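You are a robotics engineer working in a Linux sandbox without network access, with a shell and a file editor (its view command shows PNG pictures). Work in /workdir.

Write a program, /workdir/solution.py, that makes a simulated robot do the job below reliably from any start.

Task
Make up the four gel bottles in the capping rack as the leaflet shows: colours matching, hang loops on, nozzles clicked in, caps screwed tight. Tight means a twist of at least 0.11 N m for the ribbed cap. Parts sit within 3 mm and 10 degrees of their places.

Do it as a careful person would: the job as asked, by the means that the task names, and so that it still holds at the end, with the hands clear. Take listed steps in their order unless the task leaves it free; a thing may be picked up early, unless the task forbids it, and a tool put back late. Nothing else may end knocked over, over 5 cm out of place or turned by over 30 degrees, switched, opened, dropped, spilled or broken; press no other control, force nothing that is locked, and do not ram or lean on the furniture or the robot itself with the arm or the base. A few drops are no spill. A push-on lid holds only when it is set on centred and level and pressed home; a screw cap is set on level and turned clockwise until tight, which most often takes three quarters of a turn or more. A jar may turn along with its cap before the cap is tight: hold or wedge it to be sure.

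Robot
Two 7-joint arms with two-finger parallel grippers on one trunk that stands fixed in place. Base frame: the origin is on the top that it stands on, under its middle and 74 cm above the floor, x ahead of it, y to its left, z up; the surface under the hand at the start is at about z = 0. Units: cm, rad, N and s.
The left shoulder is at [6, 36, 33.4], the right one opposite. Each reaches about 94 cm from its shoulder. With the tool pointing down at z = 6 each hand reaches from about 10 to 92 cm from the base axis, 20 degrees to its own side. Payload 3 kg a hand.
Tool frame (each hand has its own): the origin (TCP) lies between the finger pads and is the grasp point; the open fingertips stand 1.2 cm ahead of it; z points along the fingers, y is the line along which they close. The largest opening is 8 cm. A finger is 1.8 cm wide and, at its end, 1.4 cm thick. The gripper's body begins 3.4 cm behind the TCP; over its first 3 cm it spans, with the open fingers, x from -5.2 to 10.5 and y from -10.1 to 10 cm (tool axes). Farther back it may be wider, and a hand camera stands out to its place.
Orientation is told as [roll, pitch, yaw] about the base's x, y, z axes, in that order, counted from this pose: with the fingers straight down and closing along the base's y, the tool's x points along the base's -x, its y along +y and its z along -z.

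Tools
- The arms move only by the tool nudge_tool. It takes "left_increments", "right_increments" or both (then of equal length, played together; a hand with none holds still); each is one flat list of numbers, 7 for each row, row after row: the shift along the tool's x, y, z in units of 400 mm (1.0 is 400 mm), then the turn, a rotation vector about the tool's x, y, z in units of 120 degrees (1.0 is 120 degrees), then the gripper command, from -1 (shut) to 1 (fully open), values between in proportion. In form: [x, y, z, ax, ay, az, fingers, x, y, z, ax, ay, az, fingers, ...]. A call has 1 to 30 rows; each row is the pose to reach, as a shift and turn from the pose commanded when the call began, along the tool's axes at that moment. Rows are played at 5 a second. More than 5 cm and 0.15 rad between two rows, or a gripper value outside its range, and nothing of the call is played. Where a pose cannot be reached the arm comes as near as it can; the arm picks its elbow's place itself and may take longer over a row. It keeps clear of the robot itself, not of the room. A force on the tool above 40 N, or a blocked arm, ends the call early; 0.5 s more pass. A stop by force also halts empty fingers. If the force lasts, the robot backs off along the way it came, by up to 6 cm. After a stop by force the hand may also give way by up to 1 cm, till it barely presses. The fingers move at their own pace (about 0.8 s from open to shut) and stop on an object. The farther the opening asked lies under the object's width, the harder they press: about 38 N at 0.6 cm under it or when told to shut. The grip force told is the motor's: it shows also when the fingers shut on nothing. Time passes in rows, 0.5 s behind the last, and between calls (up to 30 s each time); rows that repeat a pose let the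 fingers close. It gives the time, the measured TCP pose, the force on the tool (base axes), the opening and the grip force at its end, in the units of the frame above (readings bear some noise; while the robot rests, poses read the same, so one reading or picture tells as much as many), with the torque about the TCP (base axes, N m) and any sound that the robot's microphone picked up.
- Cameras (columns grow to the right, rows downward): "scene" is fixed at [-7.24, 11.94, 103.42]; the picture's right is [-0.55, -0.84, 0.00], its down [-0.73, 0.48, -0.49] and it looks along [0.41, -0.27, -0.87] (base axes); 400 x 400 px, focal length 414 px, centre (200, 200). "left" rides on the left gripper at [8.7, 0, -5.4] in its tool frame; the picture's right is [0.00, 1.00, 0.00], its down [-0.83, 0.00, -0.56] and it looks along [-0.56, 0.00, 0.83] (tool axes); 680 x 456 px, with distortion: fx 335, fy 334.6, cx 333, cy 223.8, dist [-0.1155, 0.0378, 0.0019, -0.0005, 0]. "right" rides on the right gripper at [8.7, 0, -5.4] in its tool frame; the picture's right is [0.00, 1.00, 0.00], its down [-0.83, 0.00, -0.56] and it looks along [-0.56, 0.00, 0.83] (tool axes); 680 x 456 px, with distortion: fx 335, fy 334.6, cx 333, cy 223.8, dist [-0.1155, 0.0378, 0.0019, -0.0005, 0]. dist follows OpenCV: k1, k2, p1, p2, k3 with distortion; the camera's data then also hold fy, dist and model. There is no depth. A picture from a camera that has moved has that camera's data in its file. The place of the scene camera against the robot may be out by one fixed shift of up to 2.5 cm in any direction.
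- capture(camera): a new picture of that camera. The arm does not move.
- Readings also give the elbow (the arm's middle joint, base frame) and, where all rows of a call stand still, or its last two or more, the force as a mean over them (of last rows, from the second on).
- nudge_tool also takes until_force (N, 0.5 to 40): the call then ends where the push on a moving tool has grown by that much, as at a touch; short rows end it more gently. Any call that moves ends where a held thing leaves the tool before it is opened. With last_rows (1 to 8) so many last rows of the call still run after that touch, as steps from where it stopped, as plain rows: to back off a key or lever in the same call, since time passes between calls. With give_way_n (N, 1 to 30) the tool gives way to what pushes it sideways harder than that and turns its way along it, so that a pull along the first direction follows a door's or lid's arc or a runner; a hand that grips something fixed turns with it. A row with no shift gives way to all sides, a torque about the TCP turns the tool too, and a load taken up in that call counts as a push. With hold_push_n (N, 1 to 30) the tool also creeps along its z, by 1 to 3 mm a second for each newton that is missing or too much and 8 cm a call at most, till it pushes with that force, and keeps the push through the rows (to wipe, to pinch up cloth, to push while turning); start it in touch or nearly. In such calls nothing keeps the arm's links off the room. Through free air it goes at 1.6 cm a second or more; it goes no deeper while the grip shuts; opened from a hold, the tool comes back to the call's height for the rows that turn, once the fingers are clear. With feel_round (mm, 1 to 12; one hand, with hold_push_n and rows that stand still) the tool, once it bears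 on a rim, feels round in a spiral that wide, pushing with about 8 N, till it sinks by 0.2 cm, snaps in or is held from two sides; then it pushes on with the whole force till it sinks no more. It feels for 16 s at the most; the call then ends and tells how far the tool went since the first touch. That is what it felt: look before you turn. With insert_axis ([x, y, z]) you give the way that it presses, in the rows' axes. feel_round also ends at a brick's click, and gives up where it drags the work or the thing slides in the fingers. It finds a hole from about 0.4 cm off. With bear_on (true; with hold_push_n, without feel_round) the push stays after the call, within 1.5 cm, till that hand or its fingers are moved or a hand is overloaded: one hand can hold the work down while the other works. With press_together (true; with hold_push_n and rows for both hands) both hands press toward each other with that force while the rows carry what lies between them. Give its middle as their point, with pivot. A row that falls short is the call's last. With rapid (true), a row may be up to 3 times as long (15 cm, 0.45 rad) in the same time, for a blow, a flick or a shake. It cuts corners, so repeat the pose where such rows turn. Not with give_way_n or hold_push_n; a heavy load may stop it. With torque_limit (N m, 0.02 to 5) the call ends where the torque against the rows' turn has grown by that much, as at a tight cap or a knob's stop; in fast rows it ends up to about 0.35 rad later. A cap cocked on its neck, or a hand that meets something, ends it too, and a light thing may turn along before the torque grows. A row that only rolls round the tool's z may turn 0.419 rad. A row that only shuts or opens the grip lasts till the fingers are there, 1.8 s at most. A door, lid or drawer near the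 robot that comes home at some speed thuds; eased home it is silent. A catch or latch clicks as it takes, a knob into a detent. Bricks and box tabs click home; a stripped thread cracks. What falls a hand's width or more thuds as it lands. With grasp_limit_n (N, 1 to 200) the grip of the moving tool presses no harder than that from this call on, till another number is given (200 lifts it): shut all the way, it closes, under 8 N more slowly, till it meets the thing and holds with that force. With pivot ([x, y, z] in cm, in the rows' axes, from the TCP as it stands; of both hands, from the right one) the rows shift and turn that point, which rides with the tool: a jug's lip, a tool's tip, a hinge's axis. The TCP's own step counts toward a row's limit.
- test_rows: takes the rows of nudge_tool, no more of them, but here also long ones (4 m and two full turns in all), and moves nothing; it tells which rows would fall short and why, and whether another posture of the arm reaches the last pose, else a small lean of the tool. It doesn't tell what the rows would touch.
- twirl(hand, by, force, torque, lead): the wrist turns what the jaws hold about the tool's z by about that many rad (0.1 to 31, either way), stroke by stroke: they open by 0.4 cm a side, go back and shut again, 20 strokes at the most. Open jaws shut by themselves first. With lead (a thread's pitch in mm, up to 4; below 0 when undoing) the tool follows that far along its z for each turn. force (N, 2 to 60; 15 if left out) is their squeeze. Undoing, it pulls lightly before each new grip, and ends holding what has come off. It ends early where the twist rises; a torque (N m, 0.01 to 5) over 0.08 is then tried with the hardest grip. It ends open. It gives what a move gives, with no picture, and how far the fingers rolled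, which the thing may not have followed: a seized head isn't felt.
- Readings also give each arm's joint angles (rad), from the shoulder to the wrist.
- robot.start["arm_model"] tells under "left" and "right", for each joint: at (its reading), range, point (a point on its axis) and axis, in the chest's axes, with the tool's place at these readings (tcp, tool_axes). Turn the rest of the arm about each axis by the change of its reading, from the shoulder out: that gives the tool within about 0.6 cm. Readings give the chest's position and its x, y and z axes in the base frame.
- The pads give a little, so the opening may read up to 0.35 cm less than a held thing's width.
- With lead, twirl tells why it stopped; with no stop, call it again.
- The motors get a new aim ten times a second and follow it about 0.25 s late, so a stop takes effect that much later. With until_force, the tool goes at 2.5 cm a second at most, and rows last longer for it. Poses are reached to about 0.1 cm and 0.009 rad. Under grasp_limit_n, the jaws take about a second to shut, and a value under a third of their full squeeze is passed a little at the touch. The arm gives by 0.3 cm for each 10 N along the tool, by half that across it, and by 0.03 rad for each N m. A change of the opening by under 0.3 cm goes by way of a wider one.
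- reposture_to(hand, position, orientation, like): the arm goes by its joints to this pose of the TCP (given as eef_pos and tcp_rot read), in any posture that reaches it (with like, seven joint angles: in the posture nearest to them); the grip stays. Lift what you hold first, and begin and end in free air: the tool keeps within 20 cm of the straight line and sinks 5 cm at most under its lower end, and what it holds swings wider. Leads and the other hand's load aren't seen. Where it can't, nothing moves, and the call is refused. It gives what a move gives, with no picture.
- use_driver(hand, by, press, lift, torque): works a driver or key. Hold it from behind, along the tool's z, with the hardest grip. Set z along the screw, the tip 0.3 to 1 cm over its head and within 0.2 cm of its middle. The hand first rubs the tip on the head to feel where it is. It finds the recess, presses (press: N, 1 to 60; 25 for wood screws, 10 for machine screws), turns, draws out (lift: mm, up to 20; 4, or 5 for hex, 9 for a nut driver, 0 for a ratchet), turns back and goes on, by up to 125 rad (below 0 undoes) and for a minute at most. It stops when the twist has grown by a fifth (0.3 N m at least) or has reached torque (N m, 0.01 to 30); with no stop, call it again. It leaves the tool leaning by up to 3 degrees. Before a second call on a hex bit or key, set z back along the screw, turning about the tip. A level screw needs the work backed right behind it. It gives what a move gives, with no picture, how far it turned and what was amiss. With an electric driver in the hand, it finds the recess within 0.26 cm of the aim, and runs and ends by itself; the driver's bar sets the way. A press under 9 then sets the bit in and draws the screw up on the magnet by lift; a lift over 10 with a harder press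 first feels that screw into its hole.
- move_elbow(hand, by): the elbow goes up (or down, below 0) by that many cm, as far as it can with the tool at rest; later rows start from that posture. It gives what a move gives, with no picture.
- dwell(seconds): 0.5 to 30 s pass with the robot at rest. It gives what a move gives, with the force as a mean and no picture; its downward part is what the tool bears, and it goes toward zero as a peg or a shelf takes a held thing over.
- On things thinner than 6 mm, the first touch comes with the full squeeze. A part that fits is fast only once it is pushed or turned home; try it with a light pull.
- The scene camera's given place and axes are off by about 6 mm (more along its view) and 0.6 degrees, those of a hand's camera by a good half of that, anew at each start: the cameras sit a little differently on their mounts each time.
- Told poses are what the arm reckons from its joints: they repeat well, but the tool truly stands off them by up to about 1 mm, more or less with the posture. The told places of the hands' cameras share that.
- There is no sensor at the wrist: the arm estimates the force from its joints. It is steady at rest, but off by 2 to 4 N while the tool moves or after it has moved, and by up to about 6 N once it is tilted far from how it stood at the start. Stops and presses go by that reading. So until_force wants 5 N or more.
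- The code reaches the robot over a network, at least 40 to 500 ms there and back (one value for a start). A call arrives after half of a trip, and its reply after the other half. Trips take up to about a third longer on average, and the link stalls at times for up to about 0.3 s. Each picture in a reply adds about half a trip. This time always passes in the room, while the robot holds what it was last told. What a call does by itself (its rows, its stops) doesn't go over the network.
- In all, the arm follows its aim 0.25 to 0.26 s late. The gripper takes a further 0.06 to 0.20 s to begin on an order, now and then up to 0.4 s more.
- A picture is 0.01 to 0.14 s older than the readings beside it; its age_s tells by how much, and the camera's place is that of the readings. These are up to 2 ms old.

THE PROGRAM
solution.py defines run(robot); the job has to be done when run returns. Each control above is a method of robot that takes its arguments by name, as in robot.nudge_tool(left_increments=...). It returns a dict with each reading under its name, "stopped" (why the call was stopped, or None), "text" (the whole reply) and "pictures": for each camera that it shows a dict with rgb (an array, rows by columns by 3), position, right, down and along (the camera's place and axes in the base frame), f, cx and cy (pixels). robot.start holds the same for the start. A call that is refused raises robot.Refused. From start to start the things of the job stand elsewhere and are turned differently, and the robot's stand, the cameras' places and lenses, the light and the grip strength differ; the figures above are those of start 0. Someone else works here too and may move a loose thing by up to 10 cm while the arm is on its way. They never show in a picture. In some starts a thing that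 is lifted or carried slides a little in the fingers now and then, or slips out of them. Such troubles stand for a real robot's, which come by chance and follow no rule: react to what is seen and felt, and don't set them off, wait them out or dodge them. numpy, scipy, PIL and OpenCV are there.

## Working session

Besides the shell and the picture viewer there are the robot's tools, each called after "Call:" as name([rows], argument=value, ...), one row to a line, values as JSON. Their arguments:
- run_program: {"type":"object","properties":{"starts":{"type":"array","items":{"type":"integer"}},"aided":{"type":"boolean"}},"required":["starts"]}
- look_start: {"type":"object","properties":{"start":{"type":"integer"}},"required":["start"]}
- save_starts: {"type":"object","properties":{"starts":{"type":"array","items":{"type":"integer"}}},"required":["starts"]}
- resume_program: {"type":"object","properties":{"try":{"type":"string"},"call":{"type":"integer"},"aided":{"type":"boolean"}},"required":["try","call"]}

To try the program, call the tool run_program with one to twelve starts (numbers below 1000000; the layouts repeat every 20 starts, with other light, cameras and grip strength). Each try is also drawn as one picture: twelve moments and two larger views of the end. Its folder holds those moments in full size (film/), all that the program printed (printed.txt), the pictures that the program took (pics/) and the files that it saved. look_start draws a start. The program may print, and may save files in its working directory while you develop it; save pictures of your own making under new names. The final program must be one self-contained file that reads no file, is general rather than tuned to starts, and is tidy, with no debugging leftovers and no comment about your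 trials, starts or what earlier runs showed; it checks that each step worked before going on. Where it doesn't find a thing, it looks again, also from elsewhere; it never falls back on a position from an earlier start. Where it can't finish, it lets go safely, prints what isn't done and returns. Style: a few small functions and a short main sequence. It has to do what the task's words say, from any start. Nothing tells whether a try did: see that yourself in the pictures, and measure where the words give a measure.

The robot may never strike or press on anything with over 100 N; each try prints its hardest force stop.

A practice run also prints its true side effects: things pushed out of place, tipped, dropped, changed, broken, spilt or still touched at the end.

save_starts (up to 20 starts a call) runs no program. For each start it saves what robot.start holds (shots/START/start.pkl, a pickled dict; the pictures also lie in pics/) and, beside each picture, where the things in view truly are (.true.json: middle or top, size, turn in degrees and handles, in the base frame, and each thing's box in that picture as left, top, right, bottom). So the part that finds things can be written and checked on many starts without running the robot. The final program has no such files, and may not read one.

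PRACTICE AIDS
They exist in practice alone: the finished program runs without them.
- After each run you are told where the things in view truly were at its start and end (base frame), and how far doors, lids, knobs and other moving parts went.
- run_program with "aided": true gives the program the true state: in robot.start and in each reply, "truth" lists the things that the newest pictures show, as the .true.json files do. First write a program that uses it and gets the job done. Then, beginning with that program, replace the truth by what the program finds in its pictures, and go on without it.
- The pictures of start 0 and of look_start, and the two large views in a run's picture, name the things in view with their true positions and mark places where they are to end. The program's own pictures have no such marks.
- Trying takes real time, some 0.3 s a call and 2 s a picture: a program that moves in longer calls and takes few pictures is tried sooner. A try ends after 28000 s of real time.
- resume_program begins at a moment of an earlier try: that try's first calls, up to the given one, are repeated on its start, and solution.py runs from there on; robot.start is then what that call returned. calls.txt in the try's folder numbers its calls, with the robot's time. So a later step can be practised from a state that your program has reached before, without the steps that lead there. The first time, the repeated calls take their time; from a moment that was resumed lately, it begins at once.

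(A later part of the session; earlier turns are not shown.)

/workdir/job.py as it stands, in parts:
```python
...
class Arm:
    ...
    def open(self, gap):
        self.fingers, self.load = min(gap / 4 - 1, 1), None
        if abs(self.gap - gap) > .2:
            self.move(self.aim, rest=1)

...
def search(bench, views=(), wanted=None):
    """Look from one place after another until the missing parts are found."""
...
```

```bash
cd /workdir; cat > tmp/lg.py <<'E'
import sys,re
run,pat=sys.argv[1],sys.argv[2]; before=int(sys.argv[3]); after=int(sys.argv[4]); k=int(sys.argv[5]) if len(sys.argv)>5 else 0
L=[]
for l in open(f'/workdir/runs/{run}/log.txt'):
    l=l.rstrip()
    if ' capture ' in l: continue
    if l.strip().startswith('lag'):
        if 'STOP' not in L[-1]: L[-1]+=' '+re.sub(r' +',' ',l.strip())[:(330 if 'TEXT' in l and '-t' in sys.argv else 24)]
        continue
    l=re.sub(r'STOP stopped in row (\d+) \(\w+ hand\): the force on the tool chan[^\[]*',r'STOP\1 ',l)
    l=re.sub(r'STOP stopped[^:]*: (.{0,32})[^\[]*',r'STOP \1 ',l)
    l=re.sub(r' t\d+\.\d | ?nudge_| ?\([\d.]+s\)|\[[\d.]+, [\d.]+, [\d.]+\]$|\{[^}]*\}',' ',l)
    l=re.sub(r'rot\[([^,]*), ([^,]*), ([^,]*)\]',lambda m:'r[%.2f %.2f %.2f]'%tuple(map(float,m.groups())),l)
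    l=l.replace('true ','').replace('dropper ','').replace('ribbed ','').replace('hang ','').replace(',','').replace(' zz 1.000','')
    L.append(re.sub(r' +',' ',l).strip())
i=[i for i,l in enumerate(L) if re.search(pat,l)][k]
print('\n'.join(L[max(i-before,0):i+after+1]))
E
python3 tmp/lg.py 024_start2 "needs another" 6 4; echo; python3 tmp/lg.py 024_start11 "needs another" 14 8;  echo; python3 tmp/lg.py 024_start4 "fell short" 12 2 0 -t
```

```text
refine : nozzle [41.25 6.41 0.6 ] yaw 0.0 share 0.77 | nozzle [41.3 6.4 1.6] yaw 173.0
#230 l [41.21 6.37 12.04] r[0.00 0.14 -0.00] F[1.9 -0.8 1.4] gap 2.54 lag [-0.04 -0.04 0.04]
#231 l [41.29 6.41 4.85] r[0.00 0.15 -0.00] F[0.7 0.0 0.4] gap 2.54 lag [ 0.04 0. -0.05]
sight : purple nozzle True
#233 l [41.25 6.42 2.61] r[0.00 0.15 -0.00] F[-0.7 0.4 1.4] gap 2.54 lag [-0. 0.01 -0.02]
#234 l [41.28 6.43 2.74] r[0.00 0.15 -0.00] F[0.5 0.1 4.5] gap 1.32 STOP the force on the tool passed its
The purple nozzle needs another try: stopped in row 1 (left hand): the force on the tool passed its limit at 40 N (the readings are from after the stop); the commanded pose is now the measured one
#235 l [41.27 6.43 2.73] r[0.00 0.15 -0.00] F[0.7 0.1 1.1] gap 2.62 lag [-0.01 0. -0.01]
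#236 l [41.3 6.49 13.87] r[0.00 0.15 -0.00] F[0.6 0.1 0.5] gap 2.62 lag [ 0.02 0.06 -0.13]
choose : === yellow nozzle right cost 2.8 lean -9 homing True tilt 0.00
#237 repost l [44.0 31.03 32.03] r[-0.00 0.00 0.00] F[-0.4 -0.1 0.9] gap 2.62

#211 r [32.41 2.78 2.67] r[0.00 -0.30 3.14] F[1.7 -0.5 0.7] gap 2.54 lag [ 0.09 -0.01 -0. ]
#212 r [32.3 2.84 2.7] r[0.00 -0.30 3.14] F[2.1 -0.2 -0.4] gap 1.34 lag [-0.02 0.05 0.03]
#213 r [32.31 2.76 14.17] r[0.00 -0.30 3.14] F[1.4 -0.1 -0.5] gap 1.34 lag [-0.01 -0.03 0.07]
#214 repost r [25.34 8.27 14.05] r[0.00 -0.30 3.14] F[0.8 -0.3 -0.3] gap 1.34
fit_rack : [25.46 -1.58 3.21] yaw -0.1 d[0.04 0.03 0.01] share 0.86
#216 r [25.47 8.27 11.27] r[-0.00 -0.30 3.14] F[0.6 0.1 1.3] gap 1.34 lag [ 0.02 -0.05 -0.03]
fit_held : nozzle d [-0.26 0.02 0.08] rot [ 0. 10. -0.] share 0.70 pose [25.23 8.29 9.25] yaw -0.0 zz 0.984 | nozzle [25.4 8.3 10.2] yaw 50.0
#218 r [25.27 8.29 10.47] r[0.00 -0.12 3.14] F[2.0 0.3 0.2] gap 1.34 lag [-0.08 -0.01 -0.01]
#219 r [25.36 8.31 9.96] r[0.00 -0.12 3.14] F[2.3 1.2 0.1] gap 1.34 STOP7
#220 r [25.36 8.39 9.85] r[0.00 -0.12 3.14] F[0.6 -0.2 -1.1] gap 1.34 STOP8
try_home : green nozzle False at [25.47 8.32 7.61] yaw -0.1 | nozzle [25.6 8.4 8.8] yaw 50.0
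#221 r [25.39 8.28 10.96] r[0.00 -0.12 3.14] F[1.1 1.0 -0.6] gap 1.34 lag [ 0.04 -0.02 0.03]
#222 r [25.27 8.32 11.23] r[0.00 -0.12 3.14] F[1.4 0.9 -0.3] gap 1.34 lag [ 0.06 0.02 -0. ]
fit_held : nozzle d [-0.61 -0.03 0.16] rot [ 0. 25. 0.] share 0.44 pose [25.02 8.29 9.22] yaw -0.2 zz 0.966 | nozzle [25.5 8.3 10.2] yaw 50.0
The green nozzle needs another try: the green nozzle has tipped in the fingers
#224 r [25.25 8.3 14.03] r[0.00 -0.12 3.14] F[0.4 0.3 -1.0] gap 1.34 lag [ 0.04 -0. 0.03]
#225 repost r [43.47 1.03 13.96] r[-0.00 0.14 -0.79] F[0.1 0.1 -0.8] gap 1.34
#226 r [43.81 1.2 8.7] r[0.00 0.14 -0.78] F[0.3 -0.2 5.0] gap 1.36 STOP the force on the tool passed its ['heard: snap']
Giving up: stopped in row 4 (right hand): the force on the tool passed its limit at 44 N (the readings are from after the stop); the commanded pose is now the measured one
#227 repost r [43.98 -31.0 32.04] r[0.00 0.00 -0.00] F[1.2 0.8 0.2] gap 1.36
#228 repost r [32.0 -35.0 53.02] r[0.00 -0.00 1.57] F[1.8 0.7 0.4] gap 1.36
Not done: green nozzle yellow nozzle purple nozzle green cap yellow cap pink cap purple cap

sight : pink loop True
#120 l [35.44 -27.14 2.14] r[-0.00 0.00 -0.15] F[0.1 0.3 -1.3] gap 3.57 lag [ 0.01 -0.07 0.04]
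#121 l [35.42 -27.12 2.1] r[-0.00 0.00 -0.15] F[-0.1 -0.1 -1.4] gap 2.38 lag [-0.01 -0.05 -0. ]
#122 l [35.39 -27.09 12.71] r[-0.00 0.00 -0.15] F[-1.5 1.0 -2.1] gap 2.38 lag [-0.04 -0.02 0.01]
#123 repost l [30.32 -9.88 12.7] r[-0.00 -0.00 -0.08] F[-0.6 -0.8 -1.7] gap 2.38
fit_rack : [30.39 -6.61 3.23] yaw -0.2 d[ 0. -0.03 0.03] share 0.91
#125 l [31.2 -10.03 10.03] r[-0.01 0.50 -0.08] F[0.5 0.4 1.4] gap 2.38 lag [-0.01 -0.06 -0.03]
fit_held : loop d [0.03 0.2 0.14] rot [ 0. 1. -7.] share 0.59 pose [30.95 -9.81 9.54] yaw -3.5 zz 0.864 | loop [31.7 -10.0 9.4] yaw 4.0
#127 l [31.15 -10.24 8.78] r[0.06 0.47 0.06] F[-0.3 0.1 1.5] gap 2.38 lag [ 0.01 -0.07 -0.02]
#128 l [30.57 -10.17 8.89] r[0.06 0.47 0.06] F[1.8 0.7 3.0] gap 2.38 lag [ 0.08 -0.06 0.09]
#129 l [30.21 -10.25 8.78] r[-0.00 -0.03 0.05] F[1.7 1.0 7.7] gap 2.34 lag [ 0.04 -0.16 0.44]
#130 l [30.46 -10.27 8.69] r[-0.00 -0.03 0.05] F[0.9 1.7 11.7] gap 2.34 lag [ 0.09 -0.17 0.6 ] TEXT time: 191.8 / left_eef_pos: [30.46, -10.27, 8.69] / left_tcp_rot: [-0.002, -0.03, 0.047] / left_force: [0.9, 1.7, 11.7] / left_moment: [0.2, -0.28, 0.12] / left_finger_gap: 2.34 / left_gripper_force: 21.7 / left_joint angles: [1.169, 0.361, -0.077, 2.325, 0.002, 0.443, 1.143] / left_elbow: [14.01, 18.
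The pink loop needs another try: the left arm fell short of [ 30.4 -10.1 8.1]
#131 l [30.33 -10.14 11.99] r[-0.00 -0.03 0.05] F[-1.2 -0.3 -1.0] gap 2.34 lag [-0.13 0.13 -0.57]
#132 repost l [47.73 -6.43 12.53] r[-0.00 -0.03 -0.02] F[-0.9 0.3 -1.6] gap 2.34
```

```bash
cd /workdir; ls; wc -l src/*.py; cat src/a_shapes.py
```

```text
__pycache__
dev.py
devlib.py
devtrace.py
job.py
pics
runs
shots
solution.py
src
src_v1
start0
tmp
  127 src/a_shapes.py
  327 src/b_vision.py
  143 src/c_arm.py
  238 src/d_bench.py
  341 src/e_job.py
 1176 total
"""Make up four gel bottles in the capping rack: bottles, hang loops, nozzles, caps.

Lengths are in cm and angles in rad. A pose is a 4 x 4 matrix in the base frame. A part's own
frame has its origin under its middle, z along its axis and x along its longer side.
"""
from copy import copy
from dataclasses import dataclass, field
from functools import cache, partial
from itertools import chain, permutations, product

import cv2
import numpy as np
from scipy.ndimage import gaussian_filter1d
from scipy.optimize import least_squares
from scipy.spatial.transform import Rotation

PI = np.pi
inv = np.linalg.inv
norm = np.linalg.norm


class Trouble(Exception):
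    """A step went wrong; it may be tried again."""


# ---------------------------------------------------------------- poses and shapes

def shift(x=0.0, y=0.0, z=0.0):
    pose = np.eye(4)
    pose[:3, 3] = x, y, z
    return pose


def turn(x=0.0, y=0.0, z=0.0):
    """The pose that turns by a rotation vector."""
    pose = np.eye(4)
    pose[:3, :3] = cv2.Rodrigues(np.array([x, y, z], float))[0]
    return pose


def turn_of(pose):
    return Rotation.from_matrix(pose[:3, :3]).as_rotvec()


def yaw_of(pose):
    return np.arctan2(pose[1, 0], pose[0, 0])


def lean_of(tool):
    """How far the tool leans from straight down, about its closing line; above 0 lifts the camera."""
    return np.arctan2(tool[2, 0], -tool[2, 2])


def at_height(pose, z):
    return shift(z=z - pose[2, 3]) @ pose


def carry(pose, points):
    return points @ pose[:3, :3].T + pose[:3, 3]


def nudged(pose, x=0.0, y=0.0, z=0.0, yaw=0.0):
    """The pose shifted along the base's axes and turned about its own upright."""
    return shift(*pose[:3, 3] + (x, y, z)) @ turn(z=yaw) @ shift(*-pose[:3, 3]) @ pose


def solid(*levels, x=0.0, squareness=2.0):
    """Points of a convex body with rounded cross-sections (height, half length, half width)."""
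    angles = np.arange(32) * PI / 16
    cos, sin = np.cos(angles), np.sin(angles)
    size = (abs(cos) ** squareness + abs(sin) ** squareness) ** (-1 / squareness)
    return np.vstack([np.c_[x + a * cos * size, b * sin * size, np.full(32, z)] for z, a, b in levels])


def lathe(*levels, x=0.0):
    return solid(*[(z, radius, radius) for z, radius in levels], x=x)


def corners(low, high):
    return np.array(list(product(*zip(low, high))), float)


@dataclass(frozen=True, eq=False)
class Kind:
    name: str
    solids: list        # convex bodies that make up the outline
    holes: list         # both rims of each hole through a flat part
    height: float
    widths: tuple       # across y and across x, where the fingers hold it
    grip_z: float       # height of the TCP over the part's foot
    entry_z: float      # height of the foot over the table where it first can touch its place
    home_z: float       # the same where it is home
    repeat: float       # it looks the same after this turn; 0 for a round part

    @property
    def points(self):
        return np.vstack(self.solids)

    @property
    def middle(self):
        return (self.points.min(0) + self.points.max(0)) / 2


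BOTTLE = Kind('bottle', [solid((0, 1.72, 1.22), (.2, 1.84, 1.34), (4.7, 1.84, 1.34), (5.1, 1.6, 1.1),
                               squareness=3.6), lathe((5.1, .8), (6.8, .8))],
              [], 6.8, (2.7, 3.7), 4.8, 3.2, 1.4, PI)
LOOP = Kind('hang loop', [lathe((0, 1.24), (.4, 1.24)), lathe((0, .85), (.4, .85), x=1.92)],
            [[lathe((z, radius), x=x) for z in (0, .4)] for x, radius in ((0, .87), (1.92, .5))],
            .4, (2.45,), .7, 8.2, 6.6, 2 * PI)
NOZZLE = Kind('nozzle', [lathe((0, .5), (.2, .57), (.7, .57)), lathe((.6, .75), (1.4, .75)),
                         lathe((1.4, .35), (2, .18))], [], 2.0, (1.5,), 1.95, 8.2, 7.6, 0)
CAP = Kind('cap', [lathe((0, 1.18), (2.85, 1.18), (2.9, 1.12))], [], 2.9, (2.36,), 2.45, 9.6, 7.55, 0)
STEPS = (BOTTLE, LOOP, NOZZLE, CAP)

HUES = {'green': 3.42, 'yellow': -1.44, 'pink': .24, 'purple': 1.29}
WOOD_HUE = -.95
MAT_SIZE, MAT_Z, PEG_Z = (34, 80), .6, 1.4
RACK_SIZE, RACK_Z, POCKETS_Y, PATCH_X = (6.76, 26.92), 3.2, (-9.9, -3.3, 3.3, 9.9), -2.43
TOOL_DOWN = np.diag([-1.0, 1, -1, 1])
CAMERA_AT, CAMERA_LEAN = np.array([8.7, 0, -5.4]), .59


def finger_boxes(gap):
    """Both fingers at this opening, as (low corner, high corner) in the tool frame."""
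    boxes = [((-.9, gap / 2, -.9), (.9, gap / 2 + 1.5, 1.2)), ((-1.1, gap / 2, -3.4), (1.1, gap / 2 + 2.6, -.9))]
    return boxes + [((low[0], -high[1], low[2]), (high[0], -low[1], high[2])) for low, high in boxes]
```

```bash
cd /workdir; cat src/b_vision.py
```

```text
# ---------------------------------------------------------------- seeing

class View:
    """One picture of a hand camera, with the tool's pose and opening at that moment."""

    def __init__(self, picture, tool, gap, mount):
        self.image = picture['rgb'].astype(np.float32)
        self.lens = np.array([[picture['f'], 0, picture['cx']], [0, picture['fy'], picture['cy']], [0, 0, 1]])
        self.dist = np.array(picture['dist'], float)
        self.told = shift(*picture['position'])
        self.told[:3, :3] = Rotation.from_matrix(np.c_[picture['right'], picture['down'], picture['along']]).as_matrix()
        self.tool = tool
        self.remount(mount)
        self.shown = np.ones(self.image.shape[:2], np.float32)
        self.hide(carry(tool, corners(*box)) for box in finger_boxes(gap))

    def remount(self, mount):
        self.camera = self.told @ shift(*mount[:3]) @ turn(*mount[3:])

    def project(self, points):
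        local = (points - self.camera[:3, 3]) @ self.camera[:3, :3]
        x, y = np.moveaxis(np.clip(local[..., :2] / np.maximum(local[..., 2:], .1), -2.5, 2.5), -1, 0)
        k1, k2, p1, p2, k3 = self.dist
        r2 = x * x + y * y
        radial = 1 + r2 * (k1 + r2 * (k2 + r2 * k3))
        flat = np.stack([x * radial + 2 * p1 * x * y + p2 * (r2 + 2 * x * x),
                         y * radial + p1 * (r2 + 2 * y * y) + 2 * p2 * x * y], -1)
        return flat * np.diag(self.lens)[:2] + self.lens[:2, 2]

    def point_at(self, pixel, z):
        flat = cv2.undistortPoints(np.array([[pixel]], float), self.lens, self.dist).ravel()
        ray = self.camera[:3, :3] @ np.r_[flat, 1]
        return self.camera[:3, 3] + ray * (z - self.camera[2, 3]) / min(ray[2], -.05)

    def sample(self, image, pixels, outside=0):
        return cv2.remap(image, pixels.astype(np.float32), None, cv2.INTER_LINEAR, borderValue=outside)

    def hull(self, points):
        return cv2.convexHull(self.project(points).astype(np.float32))[:, 0]

    def mask(self, outlines):
        mask = np.zeros(self.image.shape[:2], np.uint8)
        for outline in outlines:
            cv2.fillPoly(mask, [np.round(outline).astype(np.int32)], 1)
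        return mask

    def hide(self, bodies):
        """Leave out the pixels in which these convex bodies stand."""
        self.shown = self.shown * (1 - cv2.dilate(self.mask(map(self.hull, bodies)), np.ones((7, 7))))
        return self

    def without(self, bodies):
        return copy(self).hide(bodies)

    def patch(self, pose, size):
        """Mask of a flat rectangle."""
        side = np.linspace(-.5, .5, 40)
        ring = np.vstack([np.c_[side, side * 0 - .5], np.c_[side * 0 + .5, side]])
        return self.mask([self.project(carry(pose, np.c_[np.vstack([ring, -ring]) * size, np.zeros(160)]))]) > 0

    def segment(self, mat):
        """Sort the pixels into the four colours and bare ground, with the mat as the grey reference."""
        smooth = cv2.GaussianBlur(self.image, (0, 0), 1.0)
        logs = np.log(smooth + 4)
        shown = self.shown > 0
        on_mat = self.patch(mat, MAT_SIZE) & shown
        grey = logs[on_mat][::7] if on_mat.sum() > 2000 else logs[::5, ::5].reshape(-1, 3)
        red, green, blue = np.moveaxis(logs - np.median(grey, 0), -1, 0)
        self.chroma = np.dstack([red - green - .045, blue - green + .05])
        self.strength, hue = norm(self.chroma, axis=2), np.arctan2(self.chroma[..., 1], self.chroma[..., 0])

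        def tinted(about, within):
            return shown & (self.strength > .1) & (np.cos(hue - about) > np.cos(within))

        wood = tinted(WOOD_HUE, .27) & (self.strength < .4)
        glare = (smooth.max(2) > 248) & ~on_mat
        self.colours = {name: tinted(about, .4) & ~wood & ~glare for name, about in HUES.items()}
        plain = ~np.any(list(self.colours.values()), 0)
        self.ground = wood | (plain & on_mat & (green < .4))
        self.whitish = plain & on_mat & ~wood & (green > .6)
        self.evidences = {}
        return self

    def evidence(self, kind, colour):
        """For each pixel, from 1 (shows such a part) to -1 (can't): bottles are pale, the rest vivid."""
        key = kind is BOTTLE, colour
        if key not in self.evidences:
            if kind is BOTTLE:
                tint = self.colours[colour] * np.clip((.42 - self.strength) / .1, -.5, 1) + .4 * self.whitish
            else:
                tint = self.colours[colour] * np.clip((self.strength - .17) / .1, -.3, 1) - .4 * self.whitish
            self.evidences[key] = (tint - self.ground).astype(np.float32)
        return self.evidences[key]

    def seek_edges(self, pixels, normals, reach):
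        """The strongest edge within reach along each normal, and a weight for it."""
        steps = np.arange(-reach - 2, reach + 2.01, .5)
        lines = pixels[:, None] + steps[:, None] * normals[:, None]
        along = normals[:, None, ::-1] * (1, -1)
        profile = sum(self.sample(self.image, lines + k * along) for k in (-1.3, 0, 1.3)) / 3
        slope = norm(gaussian_filter1d(profile, 1.7, axis=1, order=1), axis=2)
        best = 2 + (slope * np.exp(-.5 * (steps / reach) ** 2))[:, 2:-2].argmax(1)
        rows = np.arange(len(best))[:, None]
        for _ in range(2):
            best = np.clip(best - 1 + slope[rows, best[:, None] + (-1, 0, 1)].argmax(1), 1, len(steps) - 2)
        before, peak, after = slope[rows, best[:, None] + (-1, 0, 1)].T
        offset = steps[best] + .25 * np.clip((after - before) / (2 * peak - before - after + 1e-9), -2, 2)
        weight = np.minimum(peak / 3, 1) * (self.sample(self.shown, lines).min(1) > .5)
        return pixels + offset[:, None] * normals, weight


def fit_edges(views, edges_of, pose_of, start, prior, reaches):
    """Move a model until its edges lie on those in the pictures.

    pose_of(values) gives the model's pose, edges_of(view, pose) its edge points with their normals
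    in the picture, and prior(values) further residuals. Returns the values and the share of edge
    points that fit.
    """
    values = np.array(start, float)
    for reach in reaches:
        pose, found = pose_of(values), []
        for view in views:
            points, normals = edges_of(view, pose)
            found.append((view, points, normals, *view.seek_edges(view.project(carry(pose, points)), normals, reach)))

        def misses(trial):
            moved = pose_of(trial)
            return np.concatenate([((view.project(carry(moved, points)) - edges) * normals).sum(1) * weight
                                   for view, points, normals, edges, weight in found])

        def residuals(trial):
            scale = max(.5, reach / 4)
            miss = misses(trial) / scale
            return np.r_[scale * np.sign(miss) * np.sqrt(np.log1p(miss ** 2)), prior(trial)]

        values = least_squares(residuals, values, max_nfev=25).x
    weights = np.concatenate([entry[-1] for entry in found])
    return values, (weights * (abs(misses(values)) < weights)).sum() / (weights.sum() + 10)


def rack_edges(view, pose):
    """The edges on the rack's top: its rim, the pockets and the colour patches."""
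    outlines = [(0, 0, RACK_SIZE[0] / 2, RACK_SIZE[1] / 2, .4, 12, 40)]
    for y in POCKETS_Y:
        outlines += [(0, y, 1.42, 1.92, .8, 4, 6), (PATCH_X, y, .555, 1.4, .25, 3, 6)]
    edges = []
    for (x, y, half_x, half_y, corner, count_x, count_y), side in product(outlines, (1, -1)):
        edges += [(x + side * half_x, y + u * (half_y - corner), 0, 0, 1, 0) for u in np.linspace(-1, 1, count_y)]
        edges += [(x + u * (half_x - corner), y + side * half_y, 0, 1, 0, 0) for u in np.linspace(-1, 1, count_x)]
    points, tangents = np.hsplit(np.array(edges), 2)
    along = view.project(carry(pose, points + .01 * tangents)) - view.project(carry(pose, points))
    return points, along[:, ::-1] * (-1, 1) / (norm(along, axis=1, keepdims=True) + 1e-9)


def part_edges(kind, view, pose):
    """Points of a part's outline as this view sees it, with their normals in the picture."""
    edges = []
    for group, inside in [(kind.solids, -1)] + [(rims, 1) for rims in kind.holes]:
        hulls = [view.hull(carry(pose, body)) for body in group]
        for body, own in zip(group, hulls):
            pixels = view.project(carry(pose, body)).astype(np.float32)
            order = cv2.convexHull(pixels, returnPoints=False).ravel()
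            for a, b in zip(order, np.roll(order, -1)):
                side = pixels[b] - pixels[a]
                count = max(1, int(norm(side) / 2.5))
                for u in (np.arange(count) + .5) / count:
                    pixel = (pixels[a] + u * side).tolist()
                    if all(hull is own or inside * cv2.pointPolygonTest(hull, pixel, True) > 2 + 1.5 * inside
                           for hull in hulls):
                        edges.append([*body[a] + u * (body[b] - body[a]), *side[::-1] * (1, -1) / (norm(side) + 1e-9)])
    return np.hsplit(np.array(edges), [3])


def find_rectangle(views, size, z, contrast, yaws):
    """Pose of a bright (contrast 1) or dark (-1) rectangle lying at height z."""
    cell = .25
    grid = np.stack(np.meshgrid(np.arange(0, 70, cell), np.arange(-70, 70, cell), z, indexing='ij'), -1)[:, :, 0]
    seen = [view.sample(view.shown, view.project(grid)) for view in views]
    logs = [view.sample(np.log(view.image.mean(2) + 4), view.project(grid)) for view in views]
    weight = (sum(seen) > .99).astype(np.float32)
    mosaic = sum(a * b for a, b in zip(seen, logs)) / np.maximum(sum(seen), .5) * weight
    half = int(max(size) / 2 / cell) + 12
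    offsets = np.stack(np.meshgrid(*[np.arange(-half, half + 1) * cell] * 2, indexing='ij'), -1)

    def mean_over(area):
        total, count = (cv2.filter2D(layer, -1, area.astype(np.float32), borderType=cv2.BORDER_CONSTANT)
                        for layer in (mosaic, weight))
        return total / np.maximum(count, 1), np.clip(count / area.sum(), 0, 1)

    best = (-np.inf, None)
    for yaw in yaws:
        beyond = (abs(offsets @ turn(z=yaw)[:2, :2]) - np.divide(size, 2)).max(2)
        (inner, share), (outer, _) = mean_over((beyond <= 0) & (beyond > -1.5)), mean_over((beyond > 0) & (beyond < 1.5))
        score = contrast * (inner - outer) * share ** .5
        if score.max() > best[0]:
            best = score.max(), shift(*grid.reshape(-1, 3)[score.argmax()]) @ turn(z=yaw)
    return best[1] if best[0] > .4 else None


def fit_rack(views, rack, reaches=(5, 3, 2)):
    def pose_of(values):
        return nudged(rack, *values)

    values, share = fit_edges(views, rack_edges, pose_of, np.zeros(4), lambda values: values * (2, 2, 5, 50), reaches)
    return pose_of(values), share


def fit_mount(views, rack):
    """How the camera truly sits on the hand, from views of the rack taken from several sides."""
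    def pose_of(values):
        for view in views:
            view.remount(values[3:])
        return nudged(rack, values[0], values[1], 0, values[2])

    values, share = fit_edges(views, rack_edges, pose_of, np.zeros(9),
                              lambda values: values[3:] * np.repeat([2, 100], 3), (14, 9, 6, 4, 3, 2, 2))
    return pose_of(values), values[3:], share


def silhouette(view, kind, pose, margin):
    """A window of the picture round a part, the part's mask in it, and its whole area."""
    hulls = [view.hull(carry(pose, body)) for body in kind.solids]
    size = np.array(view.image.shape[1::-1])
    low = np.clip(np.vstack(hulls).min(0).astype(int) - margin, 0, size - 1)
    high = np.clip(np.vstack(hulls).max(0).astype(int) + margin + 2, low + 1, size)

    def filled(outline):
        blank = np.zeros((high - low)[::-1], np.uint8)
        return cv2.fillConvexPoly(blank, ((outline - low) * 16).astype(np.int32), 1, shift=4) > 0

    inside = np.any([filled(hull) for hull in hulls], 0)
    for rims in kind.holes:
        inside &= ~np.all([filled(view.hull(carry(pose, rim))) for rim in rims], 0)
    return np.s_[low[1]:high[1], low[0]:high[0]], inside, max(inside.sum(), .7 * max(map(cv2.contourArea, hulls)), 1)


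def agreement(view, kind, colour, pose):
    """From 1 where the view shows just this part in this pose, over 0 (can't tell), to -1."""
    margin = 2 + int(.3 * view.lens[0, 0] / norm(pose[:3, 3] - view.camera[:3, 3]))
    window, inside, area = silhouette(view, kind, pose, margin)
    around = cv2.dilate(np.uint8(inside), np.ones((3, 3)), iterations=margin) > inside
    evidence = view.evidence(kind, colour)[window]
    return evidence[inside].sum() / area - .7 * np.maximum(evidence[around], 0).sum() / max(around.sum(), 10)


def blob_centres(view, kind, colour):
    mask = ((view.evidence(kind, colour) > .5) & view.colours[colour]).astype(np.uint8)
    mask = cv2.morphologyEx(cv2.morphologyEx(mask, cv2.MORPH_OPEN, np.ones((3, 3))), cv2.MORPH_CLOSE, np.ones((5, 5)))
    _, _, stats, centres = cv2.connectedComponentsWithStats(mask)
    return centres[1:][stats[1:, cv2.CC_STAT_AREA] > (100 if kind is BOTTLE else 30)]


def locate(views, kind, colour, rests, allowed):
    """The pose in which the views best agree with the part, and their summed agreement."""
    def score(pose):
        values = np.array([agreement(view, kind, colour, pose) for view in views])
        return values @ abs(values) if allowed(pose) else -9

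    def climb(value, pose):
        for step in (.5, .25, .1):
            moves = [sign * np.array(move) for sign in (1, -1) for move in
                     [(step, 0, 0, 0), (0, step, 0, 0), (0, 0, 0, step * .7)][:3 if turns(pose) else 2]]
            for _ in range(5):
                better = max(((score(trial), trial) for trial in (nudged(pose, *move) for move in moves)), key=first)
                if better[0] <= value:
                    break
                value, pose = better
        return value, pose

    def turns(pose):
        return kind.repeat or pose[2, 2] < .5

    def first(pair):
        return pair[0]

    starts = []
    for view, rest in product(views, rests):
        span = kind.repeat if rest[2, 2] > .5 else 2 * PI
        for pixel in blob_centres(view, kind, colour):
            centre = view.point_at(pixel, carry(rest, kind.middle)[2])
            poses = [turn(z=yaw) @ rest for yaw in np.arange(0, span + .01 * (span == 0), PI / 4)]
            poses = [shift(*centre - carry(pose, kind.middle)) @ pose for pose in poses]
            starts.append(max(((agreement(view, kind, colour, pose), pose) for pose in poses if allowed(pose)),
                              key=first, default=(-9, None)))
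    starts = [(score(pose), pose) for value, pose in starts if value > -.1]
    value, pose = max((climb(*start) for start in sorted(starts, key=first)[-4:]), key=first, default=(-9, None))
    return pose, value


def refine(view, kind, pose):
    """Fit the outline of a part that rests on something level; returns its pose and the share that fits."""
    def pose_of(values):
        return nudged(pose, values[0], values[1], 0, values[2])

    turns = kind.repeat or pose[2, 2] < .5
    values, share = fit_edges([view], partial(part_edges, kind), pose_of, np.zeros(3),
                              lambda values: values * (1, 1, 1 if turns else 1000), (8, 5, 3, 2.5))
    return pose_of(values), share


def fit_held(view, kind, colour, pose):
    """Fit a vivid part that may have slid and turned between the pads; returns its pose and the share that fits."""
    pads = carry(pose, np.array([0, 0, kind.grip_z - .5]))
    closing, up = view.tool[:3, 1], pose[:3, 2]
    votes = 2 * view.evidence(kind, colour).clip(0, 1) - view.shown

    def pose_of(values):
        x, y, z, pitch, yaw = values
        moved = shift(*pads + x * np.cross(closing, up) + y * closing + z * up)
        return moved @ turn(*pitch * closing) @ shift(*-pads) @ pose @ turn(z=yaw)

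    def prior(values):
        return values * (40, 10, 3, 3, 3 if kind.repeat else 1000)

    def likelihood(values):
        window, inside, _ = silhouette(view, kind, pose_of(values), 0)
        return votes[window][inside].sum() - 20 * norm(prior(values))

    guesses = product([0], [0], np.arange(-5, 3) * .2, np.arange(-4, 5) * .15, (0, -.2, .2)[:3 if kind.repeat else 1])
    values = max(map(np.array, guesses), key=likelihood)
    tinted = copy(view)
    tinted.image = 80 * view.chroma
    for picture, reaches in ((tinted, (8, 5, 3)), (view, (2, 2))):
        values, share = fit_edges([picture], partial(part_edges, kind), pose_of, values, prior, reaches)
    values[3] *= kind is LOOP or abs(values[3]) > .14    # a small tilt of a round part can't be made out
    return pose_of(values), share
```

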